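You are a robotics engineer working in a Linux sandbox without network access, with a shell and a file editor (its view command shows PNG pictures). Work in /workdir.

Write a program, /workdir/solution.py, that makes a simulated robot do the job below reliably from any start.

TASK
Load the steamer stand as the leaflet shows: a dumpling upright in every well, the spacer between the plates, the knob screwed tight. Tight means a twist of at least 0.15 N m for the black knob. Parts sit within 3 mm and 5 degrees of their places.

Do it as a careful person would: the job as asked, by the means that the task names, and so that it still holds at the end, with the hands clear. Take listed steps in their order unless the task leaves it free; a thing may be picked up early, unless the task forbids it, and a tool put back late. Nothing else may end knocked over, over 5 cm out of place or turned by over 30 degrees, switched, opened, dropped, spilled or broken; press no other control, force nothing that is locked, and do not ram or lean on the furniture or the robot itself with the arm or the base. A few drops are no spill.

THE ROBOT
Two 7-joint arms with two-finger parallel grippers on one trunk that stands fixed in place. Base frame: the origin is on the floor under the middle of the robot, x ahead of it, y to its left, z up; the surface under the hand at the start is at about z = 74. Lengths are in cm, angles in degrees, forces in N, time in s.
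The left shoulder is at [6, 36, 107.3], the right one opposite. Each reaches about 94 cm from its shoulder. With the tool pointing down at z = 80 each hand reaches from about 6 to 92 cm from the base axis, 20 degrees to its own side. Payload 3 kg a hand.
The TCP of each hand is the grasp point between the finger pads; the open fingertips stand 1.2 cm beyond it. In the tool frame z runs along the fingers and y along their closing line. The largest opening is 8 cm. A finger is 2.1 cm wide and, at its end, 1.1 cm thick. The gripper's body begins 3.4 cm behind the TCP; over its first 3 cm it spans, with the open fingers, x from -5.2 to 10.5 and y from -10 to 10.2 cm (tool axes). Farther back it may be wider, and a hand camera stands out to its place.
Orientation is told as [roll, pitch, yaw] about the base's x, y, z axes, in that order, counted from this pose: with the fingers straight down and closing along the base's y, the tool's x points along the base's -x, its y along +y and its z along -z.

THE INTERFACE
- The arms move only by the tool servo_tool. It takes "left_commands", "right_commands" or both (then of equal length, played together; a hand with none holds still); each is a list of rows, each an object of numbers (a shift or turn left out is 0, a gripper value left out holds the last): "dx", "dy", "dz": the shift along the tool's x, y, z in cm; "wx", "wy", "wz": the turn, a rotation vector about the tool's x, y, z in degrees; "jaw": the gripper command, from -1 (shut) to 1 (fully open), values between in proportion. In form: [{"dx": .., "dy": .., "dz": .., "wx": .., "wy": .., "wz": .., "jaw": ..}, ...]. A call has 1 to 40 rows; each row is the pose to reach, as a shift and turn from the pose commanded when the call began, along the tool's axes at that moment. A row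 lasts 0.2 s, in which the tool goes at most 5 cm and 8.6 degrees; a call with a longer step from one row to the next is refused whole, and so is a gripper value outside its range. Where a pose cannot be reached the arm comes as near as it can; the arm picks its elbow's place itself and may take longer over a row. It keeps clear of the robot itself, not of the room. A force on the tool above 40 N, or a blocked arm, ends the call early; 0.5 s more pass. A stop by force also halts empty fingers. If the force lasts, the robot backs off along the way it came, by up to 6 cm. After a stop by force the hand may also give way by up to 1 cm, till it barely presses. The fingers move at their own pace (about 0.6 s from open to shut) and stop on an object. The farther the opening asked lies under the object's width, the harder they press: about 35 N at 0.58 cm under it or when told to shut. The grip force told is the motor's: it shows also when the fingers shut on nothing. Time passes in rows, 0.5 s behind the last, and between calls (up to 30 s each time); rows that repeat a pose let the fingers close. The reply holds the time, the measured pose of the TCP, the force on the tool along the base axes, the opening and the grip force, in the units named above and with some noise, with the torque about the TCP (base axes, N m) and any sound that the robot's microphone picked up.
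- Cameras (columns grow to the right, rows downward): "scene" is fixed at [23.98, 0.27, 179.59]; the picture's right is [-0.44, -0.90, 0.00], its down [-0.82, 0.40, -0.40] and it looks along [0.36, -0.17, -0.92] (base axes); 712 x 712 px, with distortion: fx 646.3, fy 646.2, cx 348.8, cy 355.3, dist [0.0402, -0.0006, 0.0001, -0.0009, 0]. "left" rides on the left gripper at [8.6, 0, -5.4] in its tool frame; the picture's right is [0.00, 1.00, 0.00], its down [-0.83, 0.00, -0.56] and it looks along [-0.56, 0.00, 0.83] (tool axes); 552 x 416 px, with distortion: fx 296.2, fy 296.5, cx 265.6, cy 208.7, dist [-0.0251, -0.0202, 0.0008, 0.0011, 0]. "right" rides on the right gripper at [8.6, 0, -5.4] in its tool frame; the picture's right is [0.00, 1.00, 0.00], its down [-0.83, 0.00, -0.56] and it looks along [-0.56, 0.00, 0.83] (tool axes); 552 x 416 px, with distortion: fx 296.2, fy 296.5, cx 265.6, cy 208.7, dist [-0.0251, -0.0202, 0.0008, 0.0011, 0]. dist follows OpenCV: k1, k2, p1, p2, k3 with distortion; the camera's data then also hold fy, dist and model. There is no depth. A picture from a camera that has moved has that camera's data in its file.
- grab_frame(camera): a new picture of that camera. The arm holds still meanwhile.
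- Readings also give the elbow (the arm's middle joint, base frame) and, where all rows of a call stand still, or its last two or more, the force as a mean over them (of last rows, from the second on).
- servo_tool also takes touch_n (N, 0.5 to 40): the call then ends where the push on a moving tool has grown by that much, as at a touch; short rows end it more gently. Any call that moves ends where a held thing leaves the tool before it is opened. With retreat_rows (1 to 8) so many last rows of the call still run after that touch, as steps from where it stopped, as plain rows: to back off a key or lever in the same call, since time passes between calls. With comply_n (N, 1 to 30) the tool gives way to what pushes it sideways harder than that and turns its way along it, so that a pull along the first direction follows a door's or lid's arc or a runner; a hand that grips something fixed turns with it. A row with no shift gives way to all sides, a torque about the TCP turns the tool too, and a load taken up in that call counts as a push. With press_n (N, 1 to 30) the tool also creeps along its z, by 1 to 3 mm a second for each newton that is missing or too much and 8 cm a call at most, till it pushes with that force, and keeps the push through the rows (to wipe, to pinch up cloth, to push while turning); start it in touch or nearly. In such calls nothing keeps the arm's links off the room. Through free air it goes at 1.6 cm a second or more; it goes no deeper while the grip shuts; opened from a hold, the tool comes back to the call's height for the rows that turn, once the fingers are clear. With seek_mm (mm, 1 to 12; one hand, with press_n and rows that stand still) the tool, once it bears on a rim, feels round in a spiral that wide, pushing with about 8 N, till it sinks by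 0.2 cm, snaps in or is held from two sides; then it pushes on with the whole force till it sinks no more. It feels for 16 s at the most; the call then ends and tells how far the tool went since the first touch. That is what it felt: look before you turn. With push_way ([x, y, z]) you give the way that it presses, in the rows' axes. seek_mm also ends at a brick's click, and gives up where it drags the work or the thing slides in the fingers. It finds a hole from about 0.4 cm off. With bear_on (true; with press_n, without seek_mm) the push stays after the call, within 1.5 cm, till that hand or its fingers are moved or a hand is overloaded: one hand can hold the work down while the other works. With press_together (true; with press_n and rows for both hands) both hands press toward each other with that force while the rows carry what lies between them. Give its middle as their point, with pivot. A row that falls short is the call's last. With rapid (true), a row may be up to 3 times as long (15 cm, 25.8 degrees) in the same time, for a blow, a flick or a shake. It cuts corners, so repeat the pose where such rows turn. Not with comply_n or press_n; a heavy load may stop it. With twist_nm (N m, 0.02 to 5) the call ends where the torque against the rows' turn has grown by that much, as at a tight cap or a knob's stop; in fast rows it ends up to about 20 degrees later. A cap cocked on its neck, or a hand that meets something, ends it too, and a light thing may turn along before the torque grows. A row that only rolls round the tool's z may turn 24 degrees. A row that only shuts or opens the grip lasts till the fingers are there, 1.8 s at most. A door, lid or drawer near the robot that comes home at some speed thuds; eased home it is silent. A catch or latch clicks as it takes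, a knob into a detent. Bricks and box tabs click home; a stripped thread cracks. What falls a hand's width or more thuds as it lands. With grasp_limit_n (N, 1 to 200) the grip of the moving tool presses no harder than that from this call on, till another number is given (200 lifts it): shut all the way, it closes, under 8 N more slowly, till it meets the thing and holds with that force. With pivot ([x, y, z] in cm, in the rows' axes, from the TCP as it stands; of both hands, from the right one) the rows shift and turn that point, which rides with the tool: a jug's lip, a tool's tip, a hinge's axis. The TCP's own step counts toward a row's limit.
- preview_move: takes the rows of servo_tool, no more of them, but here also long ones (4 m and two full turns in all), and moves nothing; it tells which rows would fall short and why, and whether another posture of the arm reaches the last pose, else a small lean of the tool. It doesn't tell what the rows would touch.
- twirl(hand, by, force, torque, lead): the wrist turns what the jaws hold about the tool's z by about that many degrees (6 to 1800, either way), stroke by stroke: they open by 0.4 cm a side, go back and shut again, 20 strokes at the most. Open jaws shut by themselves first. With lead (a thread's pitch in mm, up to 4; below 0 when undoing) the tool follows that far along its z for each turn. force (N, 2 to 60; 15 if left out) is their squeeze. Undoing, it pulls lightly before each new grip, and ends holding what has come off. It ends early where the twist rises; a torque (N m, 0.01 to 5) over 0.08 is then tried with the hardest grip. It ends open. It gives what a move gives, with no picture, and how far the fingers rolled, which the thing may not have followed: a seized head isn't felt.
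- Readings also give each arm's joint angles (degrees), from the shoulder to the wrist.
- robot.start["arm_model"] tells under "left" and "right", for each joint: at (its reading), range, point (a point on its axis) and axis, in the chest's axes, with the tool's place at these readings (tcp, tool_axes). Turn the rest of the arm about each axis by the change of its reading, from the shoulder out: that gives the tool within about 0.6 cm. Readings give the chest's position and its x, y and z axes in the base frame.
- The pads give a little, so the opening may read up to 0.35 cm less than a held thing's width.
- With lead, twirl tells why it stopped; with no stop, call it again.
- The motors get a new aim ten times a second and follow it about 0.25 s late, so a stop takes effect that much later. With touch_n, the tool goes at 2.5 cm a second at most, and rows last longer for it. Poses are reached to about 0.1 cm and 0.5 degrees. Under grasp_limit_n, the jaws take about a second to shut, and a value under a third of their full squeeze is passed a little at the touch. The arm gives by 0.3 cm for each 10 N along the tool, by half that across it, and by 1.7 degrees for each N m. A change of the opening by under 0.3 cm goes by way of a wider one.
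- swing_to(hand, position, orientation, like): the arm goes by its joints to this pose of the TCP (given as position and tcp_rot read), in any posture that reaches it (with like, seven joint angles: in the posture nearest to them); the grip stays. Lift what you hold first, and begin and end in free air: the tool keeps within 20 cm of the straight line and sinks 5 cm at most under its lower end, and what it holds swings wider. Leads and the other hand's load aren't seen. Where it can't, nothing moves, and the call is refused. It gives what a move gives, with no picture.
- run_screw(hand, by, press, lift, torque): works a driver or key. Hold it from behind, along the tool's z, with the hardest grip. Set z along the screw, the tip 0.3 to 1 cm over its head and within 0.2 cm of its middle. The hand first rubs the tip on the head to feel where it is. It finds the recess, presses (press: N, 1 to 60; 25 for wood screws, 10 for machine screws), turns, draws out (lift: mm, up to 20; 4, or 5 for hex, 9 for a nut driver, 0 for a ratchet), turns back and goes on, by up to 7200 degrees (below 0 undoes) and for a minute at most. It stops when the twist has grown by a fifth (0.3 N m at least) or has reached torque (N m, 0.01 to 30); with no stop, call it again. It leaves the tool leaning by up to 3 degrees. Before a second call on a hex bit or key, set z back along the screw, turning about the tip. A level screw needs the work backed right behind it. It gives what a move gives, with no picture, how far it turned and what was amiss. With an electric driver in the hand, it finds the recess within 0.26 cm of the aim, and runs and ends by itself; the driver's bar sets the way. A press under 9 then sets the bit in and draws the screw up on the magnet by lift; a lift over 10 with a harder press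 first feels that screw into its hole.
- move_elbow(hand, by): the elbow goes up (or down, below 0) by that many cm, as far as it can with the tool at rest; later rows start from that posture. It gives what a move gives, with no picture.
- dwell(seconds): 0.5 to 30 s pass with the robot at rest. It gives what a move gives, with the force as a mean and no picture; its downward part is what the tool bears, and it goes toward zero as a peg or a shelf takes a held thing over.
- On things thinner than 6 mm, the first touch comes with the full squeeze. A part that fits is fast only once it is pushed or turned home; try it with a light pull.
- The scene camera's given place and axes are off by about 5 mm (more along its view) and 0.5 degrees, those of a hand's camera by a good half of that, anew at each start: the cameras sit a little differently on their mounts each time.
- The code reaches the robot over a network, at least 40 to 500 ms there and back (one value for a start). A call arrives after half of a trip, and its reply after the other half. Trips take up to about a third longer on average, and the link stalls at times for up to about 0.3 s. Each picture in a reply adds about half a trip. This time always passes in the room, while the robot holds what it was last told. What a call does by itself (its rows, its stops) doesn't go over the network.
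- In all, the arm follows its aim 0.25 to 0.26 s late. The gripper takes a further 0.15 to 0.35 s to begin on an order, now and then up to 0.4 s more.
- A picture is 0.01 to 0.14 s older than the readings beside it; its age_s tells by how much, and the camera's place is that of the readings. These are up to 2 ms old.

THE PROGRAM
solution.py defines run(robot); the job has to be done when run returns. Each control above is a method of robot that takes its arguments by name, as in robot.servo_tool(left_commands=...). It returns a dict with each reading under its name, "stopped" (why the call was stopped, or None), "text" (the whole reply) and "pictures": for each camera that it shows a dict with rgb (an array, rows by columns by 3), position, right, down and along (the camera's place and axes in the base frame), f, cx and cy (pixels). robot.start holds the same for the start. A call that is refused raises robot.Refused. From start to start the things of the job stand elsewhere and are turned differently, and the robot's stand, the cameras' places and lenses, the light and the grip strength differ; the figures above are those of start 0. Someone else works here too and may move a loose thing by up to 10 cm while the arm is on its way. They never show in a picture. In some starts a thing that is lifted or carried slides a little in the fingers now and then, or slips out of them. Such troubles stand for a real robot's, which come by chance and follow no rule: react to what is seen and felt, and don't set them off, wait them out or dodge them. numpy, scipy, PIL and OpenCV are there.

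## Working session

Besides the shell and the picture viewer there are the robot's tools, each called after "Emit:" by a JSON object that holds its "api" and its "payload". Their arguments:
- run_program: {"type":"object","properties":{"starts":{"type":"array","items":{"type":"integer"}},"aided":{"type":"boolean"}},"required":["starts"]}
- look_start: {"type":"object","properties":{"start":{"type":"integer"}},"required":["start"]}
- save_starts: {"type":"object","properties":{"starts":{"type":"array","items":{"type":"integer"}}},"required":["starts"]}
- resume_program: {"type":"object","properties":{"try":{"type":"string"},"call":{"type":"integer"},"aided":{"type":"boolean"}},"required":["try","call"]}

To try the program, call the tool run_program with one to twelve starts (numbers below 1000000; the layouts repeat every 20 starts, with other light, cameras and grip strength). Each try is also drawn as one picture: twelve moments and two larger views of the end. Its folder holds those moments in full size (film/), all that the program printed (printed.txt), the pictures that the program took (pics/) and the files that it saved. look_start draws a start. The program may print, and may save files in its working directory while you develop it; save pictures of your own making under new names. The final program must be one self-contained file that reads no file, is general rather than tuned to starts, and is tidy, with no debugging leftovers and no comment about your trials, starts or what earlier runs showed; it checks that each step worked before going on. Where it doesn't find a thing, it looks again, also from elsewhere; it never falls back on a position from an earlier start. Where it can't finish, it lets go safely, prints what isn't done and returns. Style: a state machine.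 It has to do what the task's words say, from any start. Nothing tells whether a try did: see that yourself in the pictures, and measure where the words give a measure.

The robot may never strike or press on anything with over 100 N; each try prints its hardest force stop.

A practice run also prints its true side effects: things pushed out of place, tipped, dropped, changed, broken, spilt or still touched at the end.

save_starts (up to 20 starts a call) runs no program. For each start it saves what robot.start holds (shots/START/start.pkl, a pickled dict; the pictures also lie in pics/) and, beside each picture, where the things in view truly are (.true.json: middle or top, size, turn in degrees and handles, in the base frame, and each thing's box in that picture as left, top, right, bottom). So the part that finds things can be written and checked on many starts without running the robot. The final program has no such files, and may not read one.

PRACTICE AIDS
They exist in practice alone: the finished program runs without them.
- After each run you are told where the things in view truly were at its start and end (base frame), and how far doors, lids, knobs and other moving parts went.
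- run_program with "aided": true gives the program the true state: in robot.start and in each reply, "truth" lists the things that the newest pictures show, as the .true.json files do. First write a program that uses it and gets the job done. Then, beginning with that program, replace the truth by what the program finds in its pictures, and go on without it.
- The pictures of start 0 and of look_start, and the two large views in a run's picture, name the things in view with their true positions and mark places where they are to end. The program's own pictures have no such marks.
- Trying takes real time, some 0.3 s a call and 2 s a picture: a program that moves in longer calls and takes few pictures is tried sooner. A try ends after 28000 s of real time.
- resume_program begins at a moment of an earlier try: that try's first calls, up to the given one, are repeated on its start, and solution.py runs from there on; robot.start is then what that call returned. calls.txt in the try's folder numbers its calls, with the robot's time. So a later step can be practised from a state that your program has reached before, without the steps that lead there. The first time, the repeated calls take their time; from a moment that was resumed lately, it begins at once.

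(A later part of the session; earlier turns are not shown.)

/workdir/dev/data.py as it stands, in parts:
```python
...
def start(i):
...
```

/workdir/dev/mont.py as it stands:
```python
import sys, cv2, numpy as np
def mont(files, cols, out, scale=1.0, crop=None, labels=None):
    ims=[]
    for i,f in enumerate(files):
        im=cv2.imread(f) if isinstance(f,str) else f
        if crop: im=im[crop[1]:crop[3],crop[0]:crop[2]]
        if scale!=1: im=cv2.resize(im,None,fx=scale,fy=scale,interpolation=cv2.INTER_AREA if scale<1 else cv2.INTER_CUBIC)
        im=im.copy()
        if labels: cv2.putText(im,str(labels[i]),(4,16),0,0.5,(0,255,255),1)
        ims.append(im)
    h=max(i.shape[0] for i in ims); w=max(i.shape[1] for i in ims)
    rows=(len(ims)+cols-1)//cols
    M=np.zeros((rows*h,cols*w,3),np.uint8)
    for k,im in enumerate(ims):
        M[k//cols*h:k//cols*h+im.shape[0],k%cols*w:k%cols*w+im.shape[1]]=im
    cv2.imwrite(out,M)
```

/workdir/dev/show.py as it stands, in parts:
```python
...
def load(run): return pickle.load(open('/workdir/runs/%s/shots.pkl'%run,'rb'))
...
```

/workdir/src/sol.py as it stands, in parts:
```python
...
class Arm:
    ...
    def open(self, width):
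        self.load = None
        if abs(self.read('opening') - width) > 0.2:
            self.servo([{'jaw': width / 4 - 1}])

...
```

```bash
cd /workdir/src; sed -n 1,400p p4_job.py
```

```text
# ---------------------------------------------------------------- the job

# Ahead of the table's middle, to the hand's own side, and the yaw toward that side.
SURVEY_STATIONS = ((0, 26, 0), (12, 26, 0), (-10, 26, 0), (4, 19, 0), (4, 36, 0), (8, 22, -150))
# Yaw from the outward direction, tilt, and the stand's place ahead of and beside the hand.
CALIBRATION_VIEWS = ((0, 0, 0, 0), (-80, 0, 4, -8), (-80, 22, -5, 8), (0, -10, 12, 0), (80, 22, -5, -8), (80, 0, 4, 8))
ON_ROD = (1, 1, 0.1, 0, 1, 1)
LOOSELY_ON_ROD = (1, 1, 1, 0, 3, 3)
ALONG_ROD = (0.1, 0.1, 1, 0, 0, 0)


class Job:
    """The state machine: each state is a method that checks its own outcome and returns the next state."""

    def __init__(self, robot):
        readings = dict(robot.start)
        self.left, self.right = self.arms = Arm(robot, readings, 'left'), Arm(robot, readings, 'right')
        self.level = TABLE_GUESS
        self.stand = None     # its place on the board
        self.tiers = []       # the yaws of the plates on it
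        self.filled = set()   # (tier, well) of the dumplings in it
        self.spacer_on = self.knob_on = self.tight = False
        self.goes = 0         # at tightening
        self.leeway = LEEWAY[0]
        self.loose = []       # the parts that are still on the board
        self.suspect = None   # a part that may be lying on its side
        self.fallen = []      # places of toppled parts that are left until there is more room
        self.blocked = None   # the place of a part that the stand keeps the hands from
        self.scenery = None   # spheres on the outline of whatever else stands on the table
        self.board = None     # its corners
        self.mapped = False   # whether these two are from a look that showed every part
        self.origin = None    # where the carried part can be put back
        self.offset = None    # of the carried part's underside, in the tool frame
        self.turn = None      # of the carried part, from the hand's yaw
        self.tilt = None      # of the hand when the carried part is upright
        self.setbacks = 0
        self.pending = None   # the state to go on with once all is in order

    # ------------------------------------------------------------ what is where

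    def top(self):
        """The uppermost of stand and plates."""
        if not self.tiers:
            return Part(STAND, upright(self.stand))
        return Part(PLATE, upright(self.stand + UP * TIER_SEATS[len(self.tiers) - 1], self.tiers[-1]))

    def well(self, tier, well):
        return self.stand + WELL_CIRCLE * heading(self.tiers[tier] + 120 * well) + UP * (TIER_SEATS[tier] + WELL_FLOOR)

    def wanted(self):
        return {PLATE: 2 - len(self.tiers), KNOB: 1 - self.knob_on, SPACER: 1 - self.spacer_on,
                DUMPLING: 6 - len(self.filled)}

    def empty_wells(self, wells):
        if wells:
            self.filled -= wells
            self.pending = self.dumplings

    def on_board(self, kind):
        return [part for part in self.loose if part.kind is kind]

    def has_fallen(self, part):
        return any(span(part.pose, place) < 1.5 for place in self.fallen)

    def obstacles(self, place):
        """Spheres for all that the hand must keep clear of while it works on a part at this place."""
        parts = self.loose + [Part(DUMPLING, self.well(*well)) for well in self.filled]
        parts += [Part(PLATE, self.stand + UP * seat) for seat in TIER_SEATS[:len(self.tiers)]]
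        if span(place, self.stand) > 1.2:
            parts += [Part(STAND, self.stand)] + [Part(SPACER, self.stand + UP * SPACER_SEAT)] * self.spacer_on
            parts += [Part(KNOB, self.stand + UP * KNOB_SEAT)] * self.knob_on
        bodies = [self.scenery]
        for part in parts:
            if np.linalg.norm(part.pose[:3] - place[:3]) > 1.5:
                bears = part.kind is PLATE and span(place, part.pose) < PLATE.radius + 0.4 and 0.2 < place[2] - part.pose[2] < 1.5
                bodies.append(part.body()[-1:] if bears else part.body())
        return np.vstack(bodies)

    def margin(self, place):
        """How far a place is inside the board's edge."""
        return cv2.pointPolygonTest(self.board, (float(place[0]), float(place[1])), True)

    def board_spots(self, near):
        """Places well inside the board's edge, the nearest first."""
        cells = grid(near, 30, 40)[::3, ::3].reshape(-1, 2)
        cells = cells[np.argsort(np.linalg.norm(cells - near[:2], axis=1))]
        return (np.r_[cell, self.level] for cell in cells if self.margin(cell) > 6.5)

    def free_spots(self, part, room, arm, reach):
        """Places within an arm's reach where a part would have this room round it, the nearest first."""
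        others = [other for other in self.loose + [self.top()] if other is not part]
        return (spot for spot in self.board_spots(part.pose) if span(spot, arm.shoulder) < reach
                and all(span(spot, other.pose) > other.kind.radius + room for other in others))

    def suits_stand(self, place, spare=0.0):
        """Whether both hands reach the stand at this place and have room between it and the loose parts."""
        gaps = [span(place, part.pose) - PLATE.radius - part.kind.radius - (1 if part.kind is PLATE else 3)
                for part in self.loose]
        return min(gaps + [76.5 - span(place, arm.shoulder) for arm in self.arms]) > spare

    # ------------------------------------------------------------ looking

    def look_over_table(self):
        """Finds the stand and the parts still to be loaded, from as many places as that takes."""
        middle = 55 if self.stand is None else self.stand[0] - 3
        cells, views = grid((middle + 12, 0), 42, 68), []
        for ahead, aside, yaw in SURVEY_STATIONS:
            for arm in self.arms:
                arm.open(8)
                arm.go(np.array([middle + ahead, arm.side * aside, self.level + 38]), arm.side * yaw, 10)
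                views.append(arm.look())
                if not self.mapped and len(views) <= 2:
                    arm.wood = views[-1].wood = views[-1].wood_tone(cells, self.level)
            if not self.mapped:
                self.board = find_board(views, cells, self.level)
            complete = self.take_stock(views, cells)
            if complete and (self.mapped or len(views) > 2):
                break
        for arm in self.arms:
            self.park(arm)
        if self.stand is None:
            raise Setback('the stand is not in view')
        if not self.mapped:
            self.map_scenery(views, cells)
            self.mapped = complete

    def take_stock(self, views, cells):
        """Takes the best spots of each kind for the parts; tells whether all are there."""
        def spots(kind, height, covers=()):
            found = [spot for view in views for spot in view.spots(kind, cells, height, covers)]
            return [place for score, place in sorted(found, key=lambda spot: -spot[0])
                    if score > 0.6 and self.margin(place) > -1]

        top = self.top() if self.tiers else Part(STAND, UP * self.level)
        places = [place for place in spots(top.kind, top.pose[2]) if not self.tiers or span(place, self.stand) < 12]
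        if places and (not self.tiers or span(places[0], self.stand) > 5):
            self.stand = places[0] * FLAT + UP * self.level
        elif self.stand is None:
            return False
        stack = [(self.stand + UP * (seat + height), radius) for seat in TIER_SEATS[:len(self.tiers)]
                 for height, radius in ((PLATE.waist, PLATE.radius + 0.2), (3, 6.3))]
        self.loose = []
        for kind, count in self.wanted().items():
            for place in spots(kind, self.level, stack) if count else ():
                apart = all(span(place, part.pose) > kind.radius + part.kind.radius - 1
                            for part in self.loose + [self.top()])
                if apart and len(self.on_board(kind)) < count:
                    self.loose.append(Part(kind, upright(place)))
        return bool(places) and len(self.loose) == sum(self.wanted().values())

    def map_scenery(self, views, cells):
        """The tray and whatever stands behind the board count as tall obstacles."""
        masks = [view.colours(cells, self.level) for view in views]
        seen, ground, blue = (np.any([mask[name] for mask in masks], axis=0) for name in ('seen', 'ground', 'blue'))
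        depth = min(np.diff(self.board, axis=0), key=np.linalg.norm)
        corners = (self.board + depth * np.sign(depth[0]) - cells[0, 0]) / CELL
        behind = cv2.fillConvexPoly(np.zeros(seen.shape, np.uint8), np.int32(corners[:, ::-1]), 1) > 0
        other = ring_mean(seen & ~ground & (blue | behind), 0, 1.25) > 0.95
        for part in self.loose + [self.top()]:
            other &= np.linalg.norm(cells - part.pose[:2], axis=2) > part.kind.radius + 2
        outlines = cv2.findContours(np.uint8(other), cv2.RETR_EXTERNAL, cv2.CHAIN_APPROX_NONE)[0]
        self.scenery = np.array([[*cells[row, column], self.level + height, 2.2]
                                 for outline in outlines if len(outline) > 40
                                 for column, row in outline[::8, 0] for height in range(1, 27, 3)]).reshape(-1, 4)

    def sight(self, arm, part):
        """Measures a part on the board that was only spotted from afar."""
        view, kind = arm.look(), part.kind
        spots = view.spots(kind, grid(part.pose, kind.radius + 5, kind.radius + 5), self.level)
        guesses = [place for _, place in spots if span(place, part.pose) < 2.5] + [part.pose]
        pose, score = max((measure(view, kind, upright(guess)) for guess in guesses), key=lambda found: found[1])
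        if score < 0.38:
            raise Setback(f'the {kind.name} is not where it was')
        part.pose, part.views = pose, [view]

    def sight_stack(self, view, doubt=0.0):
        """Measures the stand's place and its top plate's yaw; returns its shift. A shift within doubt is ignored."""
        top = self.top()
        pose = search(view, top, ON_ROD if self.tiers else ON_BOARD)
        if pose is None and len(self.on_board(PLATE)) < self.wanted()[PLATE]:
            pose = search(view, Part(PLATE, upright(self.stand + UP * TIER_SEATS[len(self.tiers)])), ON_ROD)
            if pose is not None:
                self.tiers.append(pose[3])
        if pose is None:
            raise Setback('the stand is not where it was')
        if span(pose, top.pose) >= doubt:
            self.stand = pose[:3] * FLAT + UP * self.level
            if self.tiers:
                self.tiers[-1] += wrap(pose[3] - self.tiers[-1], 120)
        return span(pose, top.pose)

    def circle(self, arm, place, back=0, tilt=0):
        """Views of a place from three sides."""
        self.use(arm).open(8)
        views = []
        for yaw in arm.outward(place) + np.array([-80, 0, 80]):
            self.travel(arm, place[:3] - back * heading(yaw), yaw, tilt, extra=0.4 * (place[2] - self.level) - 1)
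            views.append(arm.look())
        return views

    def view_stack(self, arm):
        """Looks down on the stand, from another side after each setback, until it is at rest; returns that view."""
        self.use(arm)
        for _ in range(5):
            yaw = arm.yaw if span(arm.position, self.stand) < 7 else arm.outward(self.stand) + wrap(45 * self.setbacks, 135)
            self.travel(arm, self.stand + heading(yaw), yaw, 10, extra=3 * len(self.tiers))
            view = arm.look()
            if self.sight_stack(view) < 0.2:
                return view
        raise Setback('the stand does not come to rest')

    def sits_on_rod(self, view, kind, seat):
        pose, score = measure(view, kind, upright(self.stand + UP * seat), ALONG_ROD)
        return bool(score > 0.68 and abs(pose[2] - self.level - seat) < 0.5)

    def watch_stand(self, watcher, before=None):
        """The stand's pose as the other hand sees it, which must be where it was before."""
        top = self.top()
        pose, score = measure(watcher.look(), top.kind, top.pose)
        if score < 0.4 or span(pose, top.pose) > 0.6 or (before is not None and span(pose, before) > 0.15):
            raise Setback('the stand has moved')
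        return pose

    def plate_in_hand(self, arm, offset, turn):
        """Measures the carried plate, given about how it is held; returns its offset and turn in the tool frame."""
        angles = Rotation.from_matrix(arm.axes @ turn).as_euler('zyx', degrees=True)
        pose, score = measure(arm.look(), PLATE, np.r_[arm.position + arm.axes @ offset, angles], LOOSELY_ON_ROD)
        if score < 0.5:
            raise Setback('the plate has slid in the fingers')
        return (pose[:3] - arm.position) @ arm.axes, arm.axes.T @ turn_of(pose).as_matrix()

    # ------------------------------------------------------------ moving

    def rise(self, arm):
        if arm.position[2] < self.level + TRAVEL - 1:
            arm.go(arm.position * FLAT + UP * (self.level + TRAVEL), step=2.5)

    def travel(self, arm, place, yaw, tilt, extra=0.0):
        """Goes over a place, high enough to carry anything over the stand."""
        self.rise(arm)
        place = place[:3] * FLAT + UP * self.level
        arm.go(place + UP * (TRAVEL + extra), yaw, tilt, step=3 if arm.load else 4)
        if arm.twisted and not arm.load:
            arm.go(place + UP * PARKED)
            arm.untwist()
            arm.go(place + UP * (TRAVEL + extra), yaw, tilt)

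    def park(self, arm):
        place = arm.shoulder * FLAT + [53, arm.side * 15, self.level + PARKED]
        if np.linalg.norm(arm.position - place) > 2:
            self.rise(arm)
            arm.go(place, 0, 0)
        if arm.twisted:
            arm.untwist()

    def other(self, arm):
        return self.right if arm is self.left else self.left

    def use(self, arm):
        """Takes the other arm out of this one's way."""
        self.park(self.other(arm))
        return arm

    def arms_for(self, place):
        """Both arms, first the one on that place's side of the stand."""
        return self.arms if place[1] > self.stand[1] else self.arms[::-1]

    def grip_point(self, kind, place, yaw, tilt):
        return place[:3] + UP * kind.grip_height(tilt) + heading(yaw) * 0.2 * (tilt == ROD_TILT)

    def strains(self, arm, kind, place, tilt, yaws):
        obstacles = self.obstacles(place)
        return np.array([strain(arm, self.grip_point(kind, place, yaw, tilt), yaw, tilt, kind.gape, obstacles)
                         for yaw in yaws])

    def plan(self, arm, part, goal, tilts):
        """The yaw to take a part with and a tilt that also serves at the goal, or None. The goal may name a yaw."""
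        best, least = None, np.inf
        here, there = arm.yaws(part.pose), arm.yaws(goal)
        turns = there - here[:, None]
        detours = abs(turns) / 1000
        if self.setbacks:  # each new attempt favours another side
            detours += 0.15 * np.cos(np.radians(here[:, None] + 100 * self.setbacks))
        if len(goal) > 3:
            detours[abs(wrap(part.pose[3] + turns - goal[3], part.kind.period)) > 5] = np.inf
        for rank, tilt in enumerate(tilts):
            total = self.strains(arm, part.kind, part.pose, tilt, here) + 0.08 * rank
            total += (self.strains(arm, part.kind, goal, tilt, there) + detours).min(axis=1)
            if total.min() < least:
                best, least = (here[total.argmin()], tilt), total.min()
        return best

    def best_yaw(self, arm, goal, yaws=None):
        """The yaw to put the carried part down with."""
        yaws = arm.yaws(goal) if yaws is None else yaws
        if len(goal) > 3:
            yaws = yaws[abs(wrap(yaws + self.turn - goal[3], arm.load.period)) < 6.5]
        total = self.strains(arm, arm.load, goal, self.tilt, yaws) + abs(yaws - arm.yaw) / 1000
        if not np.isfinite(total).any():
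            raise Setback(f'the hand has no room to put the {arm.load.name} in its place')
        return yaws[total.argmin()]

    def aim(self, goal, yaw):
        """Where the TCP is when the carried part stands at the goal."""
        return goal[:3] - attitude(yaw, self.tilt) @ self.offset

    def load_place(self, arm):
        return arm.position + arm.axes @ self.offset

    def load_height(self, arm):
        return self.load_place(arm)[2] - self.level

    # ------------------------------------------------------------ handling

    def hover(self, arm, part, yaw, tilt):
        self.use(arm).open(part.kind.gape)
        if span(arm.position, part.pose) > 2 or abs(arm.tilt - tilt) + abs(arm.yaw - yaw) > 5:
            self.travel(arm, part.pose, yaw, tilt)
        arm.go(self.grip_point(part.kind, part.pose, yaw, tilt) + 5 * UP, yaw, tilt, step=2.5)

    def straddle(self, arm, part, yaw, tilt):
        point = self.grip_point(part.kind, part.pose, yaw, tilt)
        arm.go(point + 0.3 * UP, yaw, tilt, step=1, touch_n=5)
        arm.settle(point, tolerance=0.1)

    def close_on(self, arm, part, tilt):
        arm.grip(part.kind)
        self.origin, self.turn, self.tilt = part.pose[:3], part.pose[3] - arm.yaw, tilt
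        self.offset = (part.pose[:3] - arm.position) @ arm.axes * [1, 0, 1]
        self.loose = [other for other in self.loose if span(other.pose, part.pose) > 1.5]

    def grasp(self, arm, part, yaw, tilt):
        """Closes the fingers on a measured part, looking twice on the way down that it stays put and stands upright."""
        kind = part.kind
        slack = ON_ROD if kind is PLATE and span(part.pose, self.stand) < 1 else ON_BOARD
        self.hover(arm, part, yaw, tilt)
        above = arm.look()
        pose, score = measure(above, kind, part.pose, slack)
        if score < 0.33 or span(pose, part.pose) > 0.8:
            raise Setback(f'the {kind.name} has moved')
        part.pose = pose
        self.straddle(arm, part, yaw, tilt)
        close = arm.look()
        if kind.rests and toppled(part.views + [above, close], kind, pose):
            self.suspect = part
            raise Setback(f'the {kind.name} does not stand upright')
        again, score = measure(close, kind, pose, slack)
        if score < 0.3 or span(again, pose) > 0.6:
            raise Setback(f'the {kind.name} is not between the fingers')
        self.close_on(arm, part, tilt)

    def grip_in_place(self, *parts):
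        """The first of these parts that a hand can take where it is: arm, part, yaw and tilt."""
        for part in parts:
            for arm in self.arms_for(part.pose):
                grip = self.plan(arm, part, part.pose[:3], part.kind.tilts)
                if grip:
                    return (arm, part, *grip)
        if PLATE.radius < span(parts[0].pose, self.stand) < 22:
            self.blocked = parts[0].pose
        raise Setback(f'no hand can get at the {parts[0].kind.name}')

    def take(self, arm, part, goal, tilts):
        """Measures a part on the board and grasps it so that it can go to the goal; tells whether there is a way."""
        grip = self.plan(arm, part, goal[:3], tilts)
        if grip:
            self.use(arm).open(part.kind.gape)
            self.travel(arm, part.pose, grip[0], min(grip[1], 15))
            self.sight(arm, part)
            grip = self.plan(arm, part, goal, tilts)
        if grip:
            self.grasp(arm, part, *grip)
        return bool(grip)

    def fetch(self, kind, goal, tilts):
        """Takes the handiest part of this kind and returns the arm. Where none is handy, one is first moved."""
        def rank(part):
            centre = self.arms_for(part.pose)[0].shoulder if kind is PLATE else self.stand
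            return self.has_fallen(part), span(part.pose, centre)

        parts = sorted(self.on_board(kind), key=rank)
        if not parts:
            raise Setback(f'no {kind.name} is in view')
        for choice, part in product((0, 1), parts):
            arm = self.arms_for(part.pose)[choice]
            if self.take(arm, part, goal, tilts):
                return arm
        arm, part, _, _ = self.grip_in_place(*parts)
        spots = (spot for room in (max(kind.radius + 2, 7), kind.radius + 2)
                 for spot in self.free_spots(part, room, arm, 66))
        spot = first(spots, f'no place is free for the {kind.name}')
        goal = upright(spot, part.pose[3] + 40) if kind is PLATE else spot
        if not self.take(arm, part, goal, kind.tilts):
            raise Setback(f'the hand cannot get at the {kind.name}')
        self.set_down(arm, goal)
        raise Setback(f'the {kind.name} had to be brought to a better place first')

    def set_down(self, arm, spot):
```

```bash
cd /workdir/src; sed -n 400,800p p4_job.py
```

```text
    def set_down(self, arm, spot):
        if arm.load is STAND:
            arm.slide(0.7 if span(spot, self.origin) < 6 else 4.5, 0.7)
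            arm.go(self.aim(spot, arm.yaw) * FLAT + UP * arm.position[2], step=1)
            self.stand = spot
        else:
            yaw = self.best_yaw(arm, spot)
            self.travel(arm, self.aim(spot, yaw), yaw, self.tilt)
            arm.go(self.aim(spot, yaw) + 3 * UP, step=2, touch_n=6)
        self.lower_and_let_go(arm, spot[2])

    def lower_and_let_go(self, arm, height):
        for _ in range(2):
            arm.slide(height - self.load_place(arm)[2] - 0.8, 0.2, touch_n=2)
            if self.load_place(arm)[2] < height + 0.5:
                break
        self.let_go(arm)

    def let_go(self, arm):
        arm.open(arm.load.gape)
        self.rise(arm)

    def carry_to(self, arm, goal_of, yaws=None):
        """Carries a small part over its goal, looking until the stand is found at rest."""
        for _ in range(5):
            yaw = self.best_yaw(arm, goal_of(), yaws)
            self.travel(arm, self.aim(goal_of(), yaw), yaw, self.tilt)
            # From over a well the view is slanting, and less exact than the last one from above.
            if self.sight_stack(arm.look(), doubt=0.2 * (arm.load is DUMPLING)) < 0.5:
                return
        raise Setback('the stand does not come to rest')

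    def touch_stud(self, arm, depth):
        """Lowers the carried part over the stud until it is this deep or meets something."""
        arm.settle(self.stand + UP * (STUD_TOP + 1.1), self.offset)
        arm.slide(-1.1 - depth, 0.15, touch_n=3)

    def thread(self, arm, seat):
        """Brings the carried part's bore over the rod, feeling round if it meets the stud's end."""
        self.touch_stud(arm, 1.8)
        if self.load_height(arm) > STUD_TOP - 1.2:
            arm.seek()
        if self.load_height(arm) > STUD_TOP - 1.2:
            raise Setback(f'the {arm.load.name} does not go onto the rod')
        self.origin = self.stand + UP * seat

    def over_well(self, kind, well):
        """Where a dumpling is let go: as deep in its well as the fingers get."""
        return self.well(*well) + UP * (ON_PLATE.fingertips - kind.fingertips)

    def seat_dumpling(self, arm, well):
        goal = self.over_well(arm.load, well)
        if self.load_place(arm)[2] > goal[2] + 3:
            arm.go(self.aim(goal, arm.yaw) + 2.2 * UP, step=2, touch_n=4)
        arm.settle(goal + 0.8 * UP, self.offset)
        if arm.slide(goal[2] - self.load_place(arm)[2], 0.15, touch_n=1.2):
            arm.slide(0.1, 0.1)
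        arm.settle(goal * FLAT + UP * self.load_place(arm)[2], self.offset)
        self.filled.add(well)
        self.let_go(arm)

    def rockings(self, arm, part):
        """Ways to turn a toppled part up far enough not to fall back: cost, arm, yaw, tilts before and after."""
        lean, yaws = np.radians(part.kind.lean), arm.yaws(part.pose)
        strains = np.array([self.strains(arm, part.kind, part.pose, tilt, yaws) for tilt in RIGHTING_TILTS])
        for (i, before), (j, after) in permutations(enumerate(RIGHTING_TILTS), 2):
            turn, askew = np.radians(after - before), np.radians(part.pose[3] - yaws)
            leans = np.degrees(np.arccos(np.cos(lean) * np.cos(turn) - np.sin(lean) * np.sin(turn) * np.cos(askew)))
            for yaw, cost, left in zip(yaws, strains[min(i, j):max(i, j) + 1].max(axis=0), leans):
                if np.isfinite(cost) and left < max(part.kind.lean - 70, 22):
                    yield cost + left / 15, arm, yaw, before, after

    def set_aside(self, arm, part):
        """Puts the carried part down nearby, so that the hand has room to rock it lengthwise."""
        options = []
        for spot in islice(self.free_spots(part, 5.5, arm, 72), 0, None, 13):
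            yaws = arm.yaws(spot)
            costs = np.max([self.strains(arm, part.kind, spot, tilt, yaws) for tilt in RIGHTING_TILTS[::4]], axis=0)
            costs = ndimage.gaussian_filter1d(np.minimum(costs, 10), 0.7)
            options.append((costs.min() + span(spot, part.pose) / 20, upright(spot, yaws[costs.argmin()])))
        _, goal = first(sorted(options, key=lambda option: option[0]), f'no place is free for the {part.kind.name}')
        self.origin = goal[:3]
        self.set_down(arm, goal)

    def mount_plate(self, tilts, wells_toward):
        """Puts a plate on the rod with a well toward a direction. The other hand watches the stand meanwhile."""
        seat = TIER_SEATS[len(self.tiers)]
        goal = upright(self.stand + UP * seat, wells_toward)
        arm = self.fetch(PLATE, goal, tilts)
        turn = arm.axes.T @ turn_of(upright(self.origin, arm.yaw + self.turn)).as_matrix()
        taken, turn = self.plate_in_hand(arm, self.offset, turn)
        yaw = self.best_yaw(arm, goal)
        self.rise(arm)

        watcher = self.other(arm)
        watcher.go(self.stand + 28 * heading(100 * watcher.side) + 22 * UP, -80 * watcher.side, -15)
        watched = self.watch_stand(watcher)
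        self.travel(arm, self.aim(self.stand, yaw), yaw, self.tilt)
        now, turn = self.plate_in_hand(arm, taken, turn)
        self.offset = self.offset + now - taken
        axes = arm.axes @ turn
        self.tilt = arm.tilt - np.degrees(np.arcsin(axes[:, 2] @ heading(yaw)))
        yaw = arm.yaw - wrap(bearing(axes[:, 0]) - wells_toward, 120)
        arm.go(self.aim(self.stand + UP * (STUD_TOP + 1.3), yaw), yaw, self.tilt)
        self.watch_stand(watcher, watched)

        self.thread(arm, seat)
        self.tiers.append(wells_toward)
        arm.slide(seat + 0.9 - self.load_height(arm), 0.4, touch_n=6)
        self.lower_and_let_go(arm, self.level + seat)
        self.park(watcher)

    def check_top_plate(self):
        view = self.view_stack(self.left)
        pose, _ = measure(view, PLATE, self.top().pose, LOOSELY_ON_ROD)
        if abs(pose[2] - self.top().pose[2]) > 0.5:
            raise Setback('the plate is not on its seat')

    def grip_knob(self):
        """Grips the knob on the stud with the wrist wound back; returns the arm."""
        arm = self.use(self.left)
        yaw = arm.yaws(self.stand)[-1]
        arm.open(KNOB.gape)
        if span(arm.position, self.stand) < 1.5 and abs(arm.tilt) < 3:
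            arm.slide(self.level + KNOB_GRIP + 1.5 - arm.position[2], 1)
            arm.roll(arm.yaw - yaw)
        else:
            self.travel(arm, self.stand, yaw, 0)
        if self.sight_stack(arm.look()) > 1:
            raise Setback('the stand has moved')
        arm.go(self.stand + UP * KNOB_GRIP, yaw, 0, step=1, touch_n=5)
        arm.settle(self.stand + UP * KNOB_GRIP, tolerance=0.1)
        arm.grip(KNOB)
        arm.load = None
        return arm

    def clear_hands(self):
        """Puts back what is held and takes both hands away."""
        for arm in sorted(self.arms, key=lambda arm: arm.load is not None):
            if arm.load is STAND or (arm.load and span(self.load_place(arm), self.origin) < 1):
                self.lower_and_let_go(arm, self.origin[2])
            elif arm.load:
                self.set_down(arm, self.origin)
            elif arm.position[2] < self.level + TRAVEL - 1 and arm.read('opening') < 5:
                arm.open(max(arm.read('opening') + 1, 4))
            self.park(arm)

    # ------------------------------------------------------------ the states

    def begin(self):
        for arm in self.arms:
            self.park(arm)
        self.look_over_table()
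        return self.calibrate

    def calibrate(self):
        """Finds how each hand's camera sits on its mount, and the board's height, from views of the stand."""
        levels = []
        for arm in (self.right, self.left):
            self.use(arm).open(8)
            views = []
            for turn, tilt, ahead, aside in CALIBRATION_VIEWS:
                yaw = arm.outward(self.stand) + turn
                self.travel(arm, self.stand - ahead * heading(yaw) - aside * heading(yaw + 90), yaw, tilt, extra=1)
                arm.slide(0, 1)
                views.append(arm.look())
                places = [place for _, place in views[-1].spots(STAND, grid(self.stand, 10, 10), self.level)]
                if not places or span(places[0], self.stand) > 2.5:
                    raise Setback('the stand has moved')
            pose, mount, score = fit(views, STAND.shape, upright(self.stand), (2, 2, 2, 0, 0, 0),
                                     (24, 12, 6, 3, 2, 2), MOUNT_SLACK)
            if score < 0.8:
                raise Setback('the views of the stand do not agree')
            levels.append(pose[2])
            arm.mount, self.stand = mount, pose[:3]
        self.level = self.stand[2] = np.mean(levels)
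        for part in self.loose:
            part.pose[2] = self.level
        self.pending = self.lower_plate
        return self.make_room

    def make_room(self):
        """Moves the stand a little where it is too far for one hand or too close to another part."""
        self.view_stack(self.left)
        blocked, self.blocked = self.blocked, None
        spot = next((spot for spot in self.board_spots(self.stand) if self.suits_stand(spot, 0.7)
                     and (blocked is None or span(spot, blocked) > span(self.stand, blocked) + 4)), None)
        if spot is None or self.knob_on or (blocked is None and self.suits_stand(self.stand)):
            return self.stand_up if self.suspect else self.gather_strays
        arm, part, yaw, tilt = self.grip_in_place(Part(STAND, upright(self.stand)))
        self.hover(arm, part, yaw, tilt)
        if self.sight_stack(arm.look()) > 0.5:
            raise Setback('the stand has moved')
        self.straddle(arm, part, yaw, tilt)
        self.close_on(arm, part, tilt)
        self.set_down(arm, spot)
        return self.make_room

    def lower_plate(self):
        if not self.tiers:
            self.view_stack(self.left)
            self.mount_plate((ROD_TILT,), self.right.outward(self.stand) + 60)
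        self.check_top_plate()
        return self.dumplings

    def dumplings(self):
        """Puts one more dumpling into the top plate."""
        tier = len(self.tiers) - 1
        for well in [(tier, k) for k in range(3) if (tier, k) not in self.filled][:1]:
            arm = self.fetch(DUMPLING, self.over_well(DUMPLING, well), DUMPLING.tilts)
            self.carry_to(arm, lambda: self.over_well(DUMPLING, well))
            self.seat_dumpling(arm, well)
        self.leeway = LEEWAY[0]
        return self.check_wells

    def check_wells(self):
        """Sets right a dumpling that is a little off the middle of its well."""
        view, tier = self.view_stack(self.right), len(self.tiers) - 1
        for well in [well for well in self.filled if well[0] == tier]:
            pose, score = measure(view, ON_PLATE, upright(self.well(*well)), doubt=0.6)
            if score < 0.55 or span(pose, self.well(*well)) > 0.4:
                self.empty_wells({well})
                raise Setback('a dumpling does not stand in its well')
            if span(pose, self.well(*well)) > self.leeway:
                arm, *grip = self.grip_in_place(Part(ON_PLATE, pose))
                self.grasp(arm, *grip)
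                arm.slide(0.8, 0.4)
                self.seat_dumpling(arm, well)
                self.leeway = min(self.leeway + 0.02, LEEWAY[1])
                return self.check_wells
        if len(self.filled) < 3 * len(self.tiers):
            return self.dumplings
        if not tier:
            return self.spacer
        return self.finish if self.tight else self.screw if self.knob_on else self.knob

    def spacer(self):
        self.spacer_on = self.sits_on_rod(self.view_stack(self.right), SPACER, SPACER_SEAT)
        if self.spacer_on:
            return self.upper_plate
        arm = self.fetch(SPACER, self.stand + UP * SPACER_RELEASE, SPACER.tilts)
        self.carry_to(arm, lambda: self.stand + UP * SPACER_RELEASE)
        self.thread(arm, SPACER_RELEASE + 0.8)
        arm.slide(SPACER_RELEASE - self.load_height(arm), 0.4, touch_n=4)
        self.let_go(arm)
        return self.spacer

    def upper_plate(self):
        if len(self.tiers) < 2:
            self.view_stack(self.left)
            self.mount_plate(PLATE.tilts[:4], self.tiers[0] + STAGGER)
        self.check_top_plate()
        return self.stagger

    def stagger(self):
        """Turns the upper plate until its wells stand between those of the lower one."""
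        error = wrap(self.tiers[1] - self.tiers[0] - STAGGER, 120)
        if abs(error) < 2:
            return self.dumplings
        arm, *grip = self.grip_in_place(self.top())
        self.grasp(arm, *grip)
        arm.slide(0.3, 0.3)
        arm.go(arm.position, arm.yaw - error)
        self.lower_and_let_go(arm, self.origin[2])
        return self.upper_plate

    def knob(self):
        """Sets the knob on the stud and turns it until its thread holds against a light pull."""
        arm = self.fetch(KNOB, self.stand + UP * STUD_TOP, (0,))
        self.carry_to(arm, lambda: self.stand + UP * STUD_TOP, arm.yaws(self.stand)[-1:])
        self.touch_stud(arm, 1.0)
        arm.roll(STROKE, press_n=3)
        if not arm.slide(1.0, 0.1, touch_n=5):
            raise Setback('the thread of the knob has not caught')
        self.knob_on = True
        arm.open(KNOB.gape)
        return self.screw

    def screw(self):
        """One stroke on the knob, which ends early where the knob meets its seat."""
        arm = self.grip_knob()
        seated = arm.roll(STROKE, wait=1, press_n=4, twist_nm=SEATED_NM)
        arm.open(KNOB.gape)
        return self.tighten if seated else self.screw

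    def tighten(self):
        """Turns slowly until the torque is reached, pressing down so that the stand does not turn along."""
        arm = self.grip_knob()
        press = min(0.5 * arm.read('finger_force'), 15)
        torque = TIGHT_NM[min(self.goes, len(TIGHT_NM) - 1)]
        self.goes += 1
        if arm.roll(40, pace=2, wait=5, press_n=press, twist_nm=torque) and 'torque grew' in arm.readings['stopped']:
            arm.roll(4, pace=2, press_n=press)
            self.tight = True
        arm.open(KNOB.gape)
        return self.check_knob if self.tight else self.screw

    def check_knob(self):
        if not self.sits_on_rod(self.view_stack(self.left), KNOB, KNOB_SEAT):
            raise Setback('the knob is not on its seat')
        self.leeway = LEEWAY[1]
        return self.check_wells

    def finish(self):
        self.clear_hands()
        print('The steamer stand is loaded and its knob is tight.')

    def recover(self):
        self.clear_hands()
        self.look_over_table()
        return self.pending if self.pending in (self.begin, self.calibrate) else self.make_room

    def stand_up(self):
        """Takes a toppled part across its axis and rocks it up. Without room for that, it waits or is moved."""
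        kind, guess, self.suspect = self.suspect.kind, self.suspect.pose, None
        places = [part.pose for part in self.on_board(kind) if span(part.pose, guess) < 4]
        place = min(places or [guess], key=lambda pose: span(pose, guess))
        part = toppled(self.circle(self.arms_for(place)[0], place, back=8, tilt=-15), kind, place)
        if not part:
            return self.gather_strays
        ways = [way for arm in self.arms for way in self.rockings(arm, part)]
        if ways:
            _, arm, yaw, before, after = min(ways, key=lambda way: way[0])
            self.grasp(arm, part, yaw, before)
            arm.slide(2, 0.5)
            self.tilt, self.offset = after, -part.kind.grip_height(after) * UP @ attitude(0, after)
            arm.go(arm.position, yaw, after)
            self.lower_and_let_go(arm, self.level)
        elif self.has_fallen(part):
            arm, *grip = self.grip_in_place(part)
            self.grasp(arm, *grip)
            self.set_aside(arm, part)
            self.fallen.append(self.origin)
        else:
            self.fallen.append(part.pose)
            return self.gather_strays
        self.suspect = Part(kind, upright(self.origin))
        return self.recover

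    def gather_strays(self):
        """Looks on the plates for dumplings that have fallen there, and puts them back on the board."""
        short = len(self.on_board(DUMPLING)) < self.wanted()[DUMPLING]
        seated = {well: self.well(*well) for well in self.filled if well[0] == len(self.tiers) - 1}
        unseen = set(seated)
        for plate in [self.top()] * bool(self.tiers) + self.on_board(PLATE) * short:
            strays = []
            for score, place in dumplings_on(self.circle(self.arms_for(plate.pose)[0], plate.pose), plate.pose):
                known = {well for well in unseen if span(place, seated[well]) < 1.5}
                unseen -= known
                if not known and score > (0.3 if short else 0.36):
                    strays.append(Part(ON_PLATE, upright(place)))
            if strays:
                self.loose += strays
                # A stray that is wedged in gets free once its neighbour is taken off.
                neighbours = [Part(ON_PLATE, upright(place)) for place in seated.values()
                              if span(place, strays[0].pose) < 6]
                arm, part, yaw, tilt = self.grip_in_place(*strays, *neighbours)
                self.hover(arm, part, yaw, tilt)
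                self.straddle(arm, part, yaw, tilt)
                self.close_on(arm, part, tilt)
                self.empty_wells({well for well in seated if span(seated[well], part.pose) < 1.5})
                self.set_aside(arm, part)
                self.suspect = Part(DUMPLING, upright(self.origin))
                return self.recover
        self.empty_wells(unseen)
        return self.recover if unseen else self.pending

    def give_up(self):
        for _ in range(3):
            with suppress(Setback, self.left.robot.Refused):
                self.clear_hands()
        missing = [f'{kind.name} ({count})' for kind, count in self.wanted().items() if count]
        print(f'Not done. Still to be loaded: {", ".join(missing) or "nothing"}.',
              'The last check failed.' if self.tight else 'The knob is not tight.')

    def after_setback(self, state, trouble):
        print(f'{state.__name__}: {trouble}')
        self.setbacks += 1
        if state not in (self.recover, self.make_room, self.stand_up, self.gather_strays):
            self.pending = state
        return self.recover if self.setbacks <= MAX_SETBACKS else self.give_up


def run(robot):
    job = Job(robot)
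    state = job.begin
    for _ in range(MAX_STEPS):
        try:
            state = state()
        except (Setback, robot.Refused) as trouble:
            state = job.after_setback(state, trouble)
        if state is None:
            return
    job.give_up()
```

```bash
cd /workdir; ls runs | tail -15; ls runs/*034*; cat dev/lg; cat dev/show.py; cat dev/t28.py; cat dev/t29.py
```

```text
033_start67
033_start68
033_start69
033_start70
033_start71
034_start44
034_start52
034_start53
034_start54
034_start55
034_start56
034_start57
034_start58
034_start59
034_start64
runs/034_start44:
calls.txt
film
film.png
log.txt
pics
printed.txt
shots.pkl
solution.py

runs/034_start52:
calls.txt
film
film.png
log.txt
pics
printed.txt
shots.pkl
solution.py

runs/034_start53:
calls.txt
film
film.png
log.txt
pics
printed.txt
shots.pkl
solution.py

runs/034_start54:
calls.txt
film
film.png
log.txt
pics
printed.txt
shots.pkl
solution.py

runs/034_start55:
calls.txt
film
film.png
log.txt
pics
printed.txt
shots.pkl
solution.py

runs/034_start56:
calls.txt
film
film.png
log.txt
pics
printed.txt
shots.pkl
solution.py

runs/034_start57:
calls.txt
film
film.png
log.txt
pics
printed.txt
shots.pkl
solution.py

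runs/034_start58:
calls.txt
film
film.png
log.txt
pics
printed.txt
shots.pkl
solution.py

runs/034_start59:
calls.txt
film
film.png
log.txt
pics
printed.txt
shots.pkl
solution.py

runs/034_start64:
calls.txt
film
film.png
log.txt
pics
printed.txt
shots.pkl
solution.py
#!/bin/bash
# lg RUN T0 T1 [width] : compact log
sed -e 's/lower_plate\/mount_plate/LP/; s/upper_plate\/mount_plate/UP/; s/fetch\/take\///; s/dumplings\//d\//; s/stopped in row \([0-9]*\) ([a-z]* hand)/STOP\1/; s/the force on the tool changed by as much as was asked; the commanded pose.*/touch/; s/the torque grew by the amount asked.*/torque/; s/, /,/g; s/  */ /g' /workdir/runs/$1/log.txt | { [ -n "$J" ] && cat || sed -e 's/ J \[[^]]*\] E[0-9]*//'; } | awk -v a=$2 -v b=$3 '$1>=a && $1<=b' | cut -c1-${4:-200}
import sys,pickle
from mont import *
def load(run): return pickle.load(open('/workdir/runs/%s/shots.pkl'%run,'rb'))
def show(S,idx,cols=4,out='a.png',scale=1.0):
    mont([S[i][2]['pictures'][S[i][1]]['rgb'][:,:,::-1] for i in idx],cols,out,scale,labels=['%d %s %s'%(i,S[i][0],S[i][1]) for i in idx])
if __name__=='__main__':
    S=load(sys.argv[1])
    if len(sys.argv)==2: print([(i,s[0],s[1][0]) for i,s in enumerate(S)])
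    else: show(S,eval(sys.argv[2]),int(sys.argv[3]) if len(sys.argv)>3 else 3)
import sys,pickle; sys.path.insert(0,'/workdir/src')
from sol import *
np.set_printoptions(precision=2,suppress=True,linewidth=200)
import glob
class R: 
    start=pickle.load(open(sorted(glob.glob('/workdir/shots/*/start.pkl'))[0],'rb'))
def mk(stand,tiers,filled):
    j=Job(R); j.level=75.0; j.stand=np.r_[stand,75.0]; j.tiers=list(tiers); j.filled=set(filled); j.scenery=np.zeros((0,4))
    return j
def table(j,well,tilts=DUMPLING.tilts):
    g=j.over_well(DUMPLING,well); out={}
    for arm in j.arms:
        out[arm.name]=[(t,round(float(j.strains(arm,DUMPLING,g,t,arm.yaws(g)).min()),2)) for t in tilts]
    return out
if __name__=='__main__':
    j=mk([68.43,6.79],[93.9],{(0,0)})
    print(j.left.shoulder,j.right.shoulder,[span(j.stand,a.shoulder) for a in j.arms])
    for w in range(3):
        print(w,j.well(0,w))
        for k,v in table(j,(0,w)).items(): print('  ',k,v)
import sys,pickle,glob; sys.path.insert(0,'/workdir/src')
from t28 import *
from t9 import view_of
from show import load
from mont import mont
def replay(run):
    S=load(run); j=Job(R); cells=grid((55+12,0),42,68); views=[]; woods={}; done=[]
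    for s in [s for s in S if s[0].startswith('begin')]:
        v=view_of(s)
        if s[1] not in woods: woods[s[1]]=v.wood_tone(cells,j.level)
        v.wood=woods[s[1]]; views.append(v)
        if len(views)%2==0:
            j.board=find_board(views,cells,j.level); done.append(j.take_stock(views,cells))
            if done[-1] and len(views)>2: break
    j.map_scenery(views,cells)
    return j,views,cells,done
def draw(j,views,cells):
    acc=0;n=0
    for v in views:
        px=v.project(np.c_[cells.reshape(-1,2),np.full(cells.size//2,j.level)]); seen=v.shows(px).reshape(cells.shape[:2])[...,None]
        acc=acc+v.sample(px.reshape(cells.shape))*seen; n=n+seen
    im=np.uint8(np.clip(acc/np.maximum(n,1)*1.3,0,255))[:,:,::-1].copy()
    ij=lambda p: tuple(int(x) for x in ((np.array(p[:2])-cells[0,0])/CELL)[::-1])
    cv2.polylines(im,[np.array([ij(p) for p in j.board])],True,(0,255,255),1)
    for p in np.unique(j.scenery[:,:2],axis=0): cv2.circle(im,ij(p),3,(0,0,255),-1)
    for p in j.loose+[j.top()]: cv2.circle(im,ij(p.pose),int(p.kind.radius/CELL),(255,255,0),1)
    return im[::-1,::-1].copy()
if __name__=='__main__':
    runs=[r.split('/')[-1] for g in sys.argv[1:] for r in sorted(glob.glob('../runs/'+g))]
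    ims=[]
    for run in runs:
        j,views,cells,done=replay(run); ims.append(draw(j,views,cells)); print(run,done,len(j.loose),len(j.scenery))
    mont(ims,4,'a.png',0.8,labels=runs)
```

```bash
cd /workdir/dev; ./lg 034_start57 0 20 260; cat ../runs/034_start57/printed.txt; ls ../runs/034_start57/film ../runs/034_start57/pics | head -30; python - <<'E'
import pickle,glob,numpy as np,json
for f in sorted(glob.glob('/workdir/shots/*/start.pkl'),key=lambda s:int(s.split('/')[-2])):
    s=pickle.load(open(f,'rb'))
    d=f.rsplit('/',1)[0]
    tj=glob.glob(d+'/pics/*scene*.true.json')
    t=json.load(open(tj[0])) if tj else None
    names={}
    if t:
        tt=t if isinstance(t,list) else t.get('things',t)
        for x in tt:
            if any(k in x['name'] for k in ('board','tray','window','wall','sill')): names[x['name']]=x.get('centre') or x.get('top')
    print(d.split('/')[-1],s['left_position'],s['right_position'],names)
E
```

```text
 1.8 l begin/park/go [51.04,54.25,109.55] [0.1,0.3,0.5] F [-0.2,-0.9,1.7] Tz -0.05 op 8.01 ff 0.0 ['STOP6: the force on the tool passed its limit at 40 N (the readings are from after the ']
 1.8 SETBACK the left hand did not get through: STOP6: the force on the tool passed its limit at 40 N (the readings are from after the stop); the commanded pose is now the measured one begin/park/go
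 3.1 l recover/clear_hands/park/go [51.94,54.21,109.43] [1.1,-0.2,1.0] F [0.7,0.0,1.2] Tz 0.01 op 8.01 ff 0.1 ['STOP2: the force on the tool passed its limit at 40 N (the readings are from after the ']
 3.1 SETBACK the left hand did not get through: STOP2: the force on the tool passed its limit at 40 N (the readings are from after the stop); the commanded pose is now the measured one recover/clear_hands/park/go
 5.0 l recover/clear_hands/park/go [58.81,51.08,102.23] [0.1,0.1,0.2] F [0.5,0.7,-0.3] Tz 0.03 op 8.01 ff 0.1 
 6.9 r recover/clear_hands/park/go [58.84,-50.96,102.44] [0.0,0.0,0.0] F [-0.7,-0.2,-0.7] Tz 0.0 op 7.99 ff 0.0 
 9.6 l recover/look_over_table/go [55.23,25.82,112.59] [-0.1,10.0,-0.3] F [1.0,0.6,0.5] Tz 0.0 op 8.01 ff 0.0 
 9.6 PIC 0 left recover/look_over_table/look
 13.1 r recover/look_over_table/go [55.06,-26.03,112.48] [0.1,9.9,0.0] F [0.2,1.6,-0.4] Tz 0.01 op 7.99 ff 0.0 
 13.1 PIC 1 right recover/look_over_table/look
 18.7 l recover/look_over_table/go [66.87,26.06,112.68] [-0.1,10.1,0.3] F [-0.1,-0.3,-0.4] Tz 0.0 op 8.01 ff 0.0 
 18.7 PIC 2 left recover/look_over_table/look
begin: the left hand did not get through: stopped in row 6 (left hand): the force on the tool passed its limit at 40 N (the readings are from after the stop); the commanded pose is now the measured one
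recover: the left hand did not get through: stopped in row 2 (left hand): the force on the tool passed its limit at 40 N (the readings are from after the stop); the commanded pose is now the measured one
dumplings: the dumpling slipped out of the fingers
The steamer stand is loaded and its knob is tight.
../runs/034_start57/film:
00_0s.png
01_45s.png
02_69s.png
03_108s.png
04_164s.png
05_213s.png
06_306s.png
07_380s.png
08_528s.png
09_732s.png
10_813s.png
11_939s.png

../runs/034_start57/pics:
000_left.json
000_left.png
000_right.json
000_right.png
000_scene.json
000_scene.png
007_left.json
007_left.png
010_right.json
010_right.png
013_left.json
013_left.png
015_right.json
015_right.png
021_left.json
0 [61.65, 3.2, 108.67] [52.98, -40.57, 109.13] {'brown board': [60.5, -8.6, 74.5]}
1 [53.39, 14.87, 99.49] [57.86, -36.99, 106.7] {'brown board': [66.0, 2.0, 74.5]}
2 [52.69, 20.88, 102.72] [50.82, -28.21, 105.64] {'brown board': [71.2, 7.3, 74.5]}
3 [40.84, 4.37, 106.39] [51.2, -35.7, 106.89] {'brown board': [61.0, -3.0, 74.5]}
4 [61.2, 22.69, 100.27] [55.96, -25.22, 105.78] {'brown board': [76.7, 1.9, 74.5]}
5 [59.05, 25.93, 100.14] [59.12, -26.78, 101.61] {'brown board': [71.0, 7.0, 74.5]}
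6 [53.17, 14.41, 104.49] [50.17, -20.92, 99.59] {'brown board': [66.2, 7.7, 74.5]}
7 [51.36, 20.09, 108.14] [59.9, -22.45, 104.26] {'brown board': [66.0, 7.0, 74.5]}
8 [41.7, 58.08, 115.1] [49.86, -38.39, 102.97] {}
9 [52.09, 17.88, 99.62] [66.28, -19.77, 105.79] {'brown board': [66.0, 12.0, 74.5]}
10 [61.5, 11.64, 103.95] [52.31, -34.21, 105.99] {'brown board': [56.0, 2.0, 74.5]}
11 [62.75, 23.84, 103.42] [52.27, -28.78, 105.37] {'brown board': [61.0, 2.0, 74.5]}
12 [58.62, 13.76, 108.35] [56.72, -28.61, 102.47] {'brown board': [66.0, 2.0, 74.5]}
13 [62.77, 13.35, 106.91] [49.72, -40.92, 108.72] {'brown board': [61.0, -3.0, 74.5]}
14 [52.29, 20.73, 102.36] [65.79, -17.08, 106.22] {'brown board': [60.2, 11.9, 74.5]}
15 [64.93, 22.74, 104.42] [58.32, -31.63, 101.07] {'brown board': [61.0, 7.0, 74.5]}
16 [55.3, 20.21, 105.66] [51.46, -24.76, 107.5] {'brown board': [66.0, 7.0, 74.5]}
17 [57.28, 10.97, 99.69] [44.69, -26.04, 100.11] {'brown board': [70.9, -3.3, 74.5]}
18 [52.81, 10.51, 103.92] [55.92, -36.62, 107.96] {'brown board': [66.0, -3.0, 74.5]}
19 [48.82, 18.37, 104.19] [59.17, -23.19, 103.43] {'brown board': [66.0, 7.0, 74.5]}
20 [56.75, 1.99, 99.67] [40.99, -41.14, 107.37] {'brown board': [60.5, -8.5, 74.5]}
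21 [61.44, 13.83, 101.84] [54.88, -34.41, 99.49] {'brown board': [66.0, 2.0, 74.5]}
22 [58.74, 21.95, 100.58] [54.09, -30.22, 106.57] {'brown board': [71.2, 7.3, 74.5]}
23 [63.85, 13.32, 103.51] [43.1, -31.52, 109.68] {'brown board': [61.0, -3.0, 74.5]}
24 [58.52, 12.09, 104.46] [59.26, -32.95, 107.42] {'brown board': [76.7, 1.9, 74.5]}
25 [52.88, 20.53, 109.96] [60.67, -32.87, 107.89] {'brown board': [71.0, 7.0, 74.5]}
26 [52.69, 19.93, 101.06] [50.25, -26.48, 106.16] {'brown board': [66.2, 7.7, 74.5]}
27 [50.41, 15.63, 103.08] [57.58, -32.45, 109.19] {'brown board': [66.0, 7.0, 74.5]}
28 [63.5, 13.22, 104.13] [50.61, -41.09, 108.61] {'brown board': [71.0, -3.0, 74.5]}
29 [46.74, 23.22, 107.11] [63.25, -23.86, 105.95] {'brown board': [66.0, 12.0, 74.5]}
30 [54.34, 12.07, 105.45] [49.79, -34.89, 102.43] {'brown board': [56.0, 2.0, 74.5]}
31 [55.58, 12.31, 99.05] [62.19, -29.71, 109.2] {'brown board': [61.0, 2.0, 74.5]}
32 [52.58, 12.41, 104.84] [59.66, -30.23, 108.08] {'brown board': [66.0, 2.0, 74.5]}
33 [53.42, 10.61, 107.75] [45.0, -28.1, 106.92] {'brown board': [61.0, -3.0, 74.5]}
34 [47.11, 24.65, 104.14] [60.07, -22.48, 101.99] {'brown board': [60.2, 11.9, 74.5]}
35 [52.07, 14.34, 100.16] [54.77, -29.68, 104.25] {'brown board': [61.0, 7.0, 74.5]}
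36 [58.15, 22.97, 99.59] [60.86, -27.23, 106.61] {'brown board': [66.0, 7.0, 74.5]}
37 [41.65, 58.16, 115.18] [53.5, -31.69, 104.55] {'brown board': [70.9, -3.4, 74.5]}
38 [47.9, 7.69, 104.42] [58.5, -34.2, 109.76] {'brown board': [66.0, -3.0, 74.5]}
39 [57.54, 24.73, 108.96] [62.87, -22.2, 109.24] {'brown board': [66.0, 7.0, 74.5]}
40 [66.83, 0.86, 105.82] [45.35, -42.26, 108.77] {'brown board': [60.5, -8.6, 74.5]}
41 [57.8, 20.12, 105.74] [61.91, -28.81, 108.84] {'brown board': [66.0, 2.0, 74.5]}
42 [51.72, 17.68, 100.22] [48.24, -27.42, 108.56] {'brown board': [71.2, 7.3, 74.5]}
43 [58.62, 10.79, 105.66] [44.08, -27.24, 105.34] {'brown board': [61.0, -3.0, 74.5]}
44 [59.53, 22.63, 109.14] [58.72, -29.4, 103.06] {'brown board': [76.7, 1.9, 74.5]}
45 [52.6, 14.37, 101.95] [64.93, -25.38, 101.31] {'brown board': [71.0, 7.0, 74.5]}
46 [48.61, 22.62, 109.96] [61.37, -27.99, 105.49] {'brown board': [66.2, 7.7, 74.5]}
47 [49.42, 15.51, 102.0] [52.71, -19.91, 102.11] {'brown board': [66.0, 7.0, 74.5]}
48 [65.2, 15.65, 109.38] [52.86, -42.4, 100.87] {'brown board': [71.0, -3.0, 74.5]}
49 [47.95, 22.17, 101.51] [56.89, -26.78, 102.66] {'brown board': [66.0, 12.0, 74.5]}
50 [53.01, 14.22, 106.96] [43.83, -30.85, 106.47] {'brown board': [56.0, 2.0, 74.5]}
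51 [67.09, 16.93, 109.68] [46.91, -33.73, 99.17] {'brown board': [61.0, 2.0, 74.5]}
52 [57.55, 10.95, 109.2] [46.63, -30.72, 100.4] {'brown board': [66.0, 2.0, 74.5]}
53 [62.7, 13.82, 109.33] [47.68, -41.43, 108.32] {'brown board': [61.0, -3.0, 74.5]}
54 [50.63, 25.92, 105.16] [62.35, -16.47, 100.18] {'brown board': [60.1, 11.9, 74.5]}
55 [53.67, 24.54, 102.11] [65.11, -25.47, 102.65] {'brown board': [61.0, 7.0, 74.5]}
56 [52.61, 15.13, 109.09] [52.83, -29.31, 100.99] {'brown board': [66.0, 7.0, 74.5]}
57 [41.64, 58.2, 117.58] [54.74, -43.56, 107.89] {}
58 [58.64, 13.13, 104.99] [53.56, -30.0, 106.62] {'brown board': [66.0, -3.0, 74.5]}
59 [51.89, 14.5, 100.32] [46.36, -26.39, 108.91] {'brown board': [66.0, 7.0, 74.5]}
```

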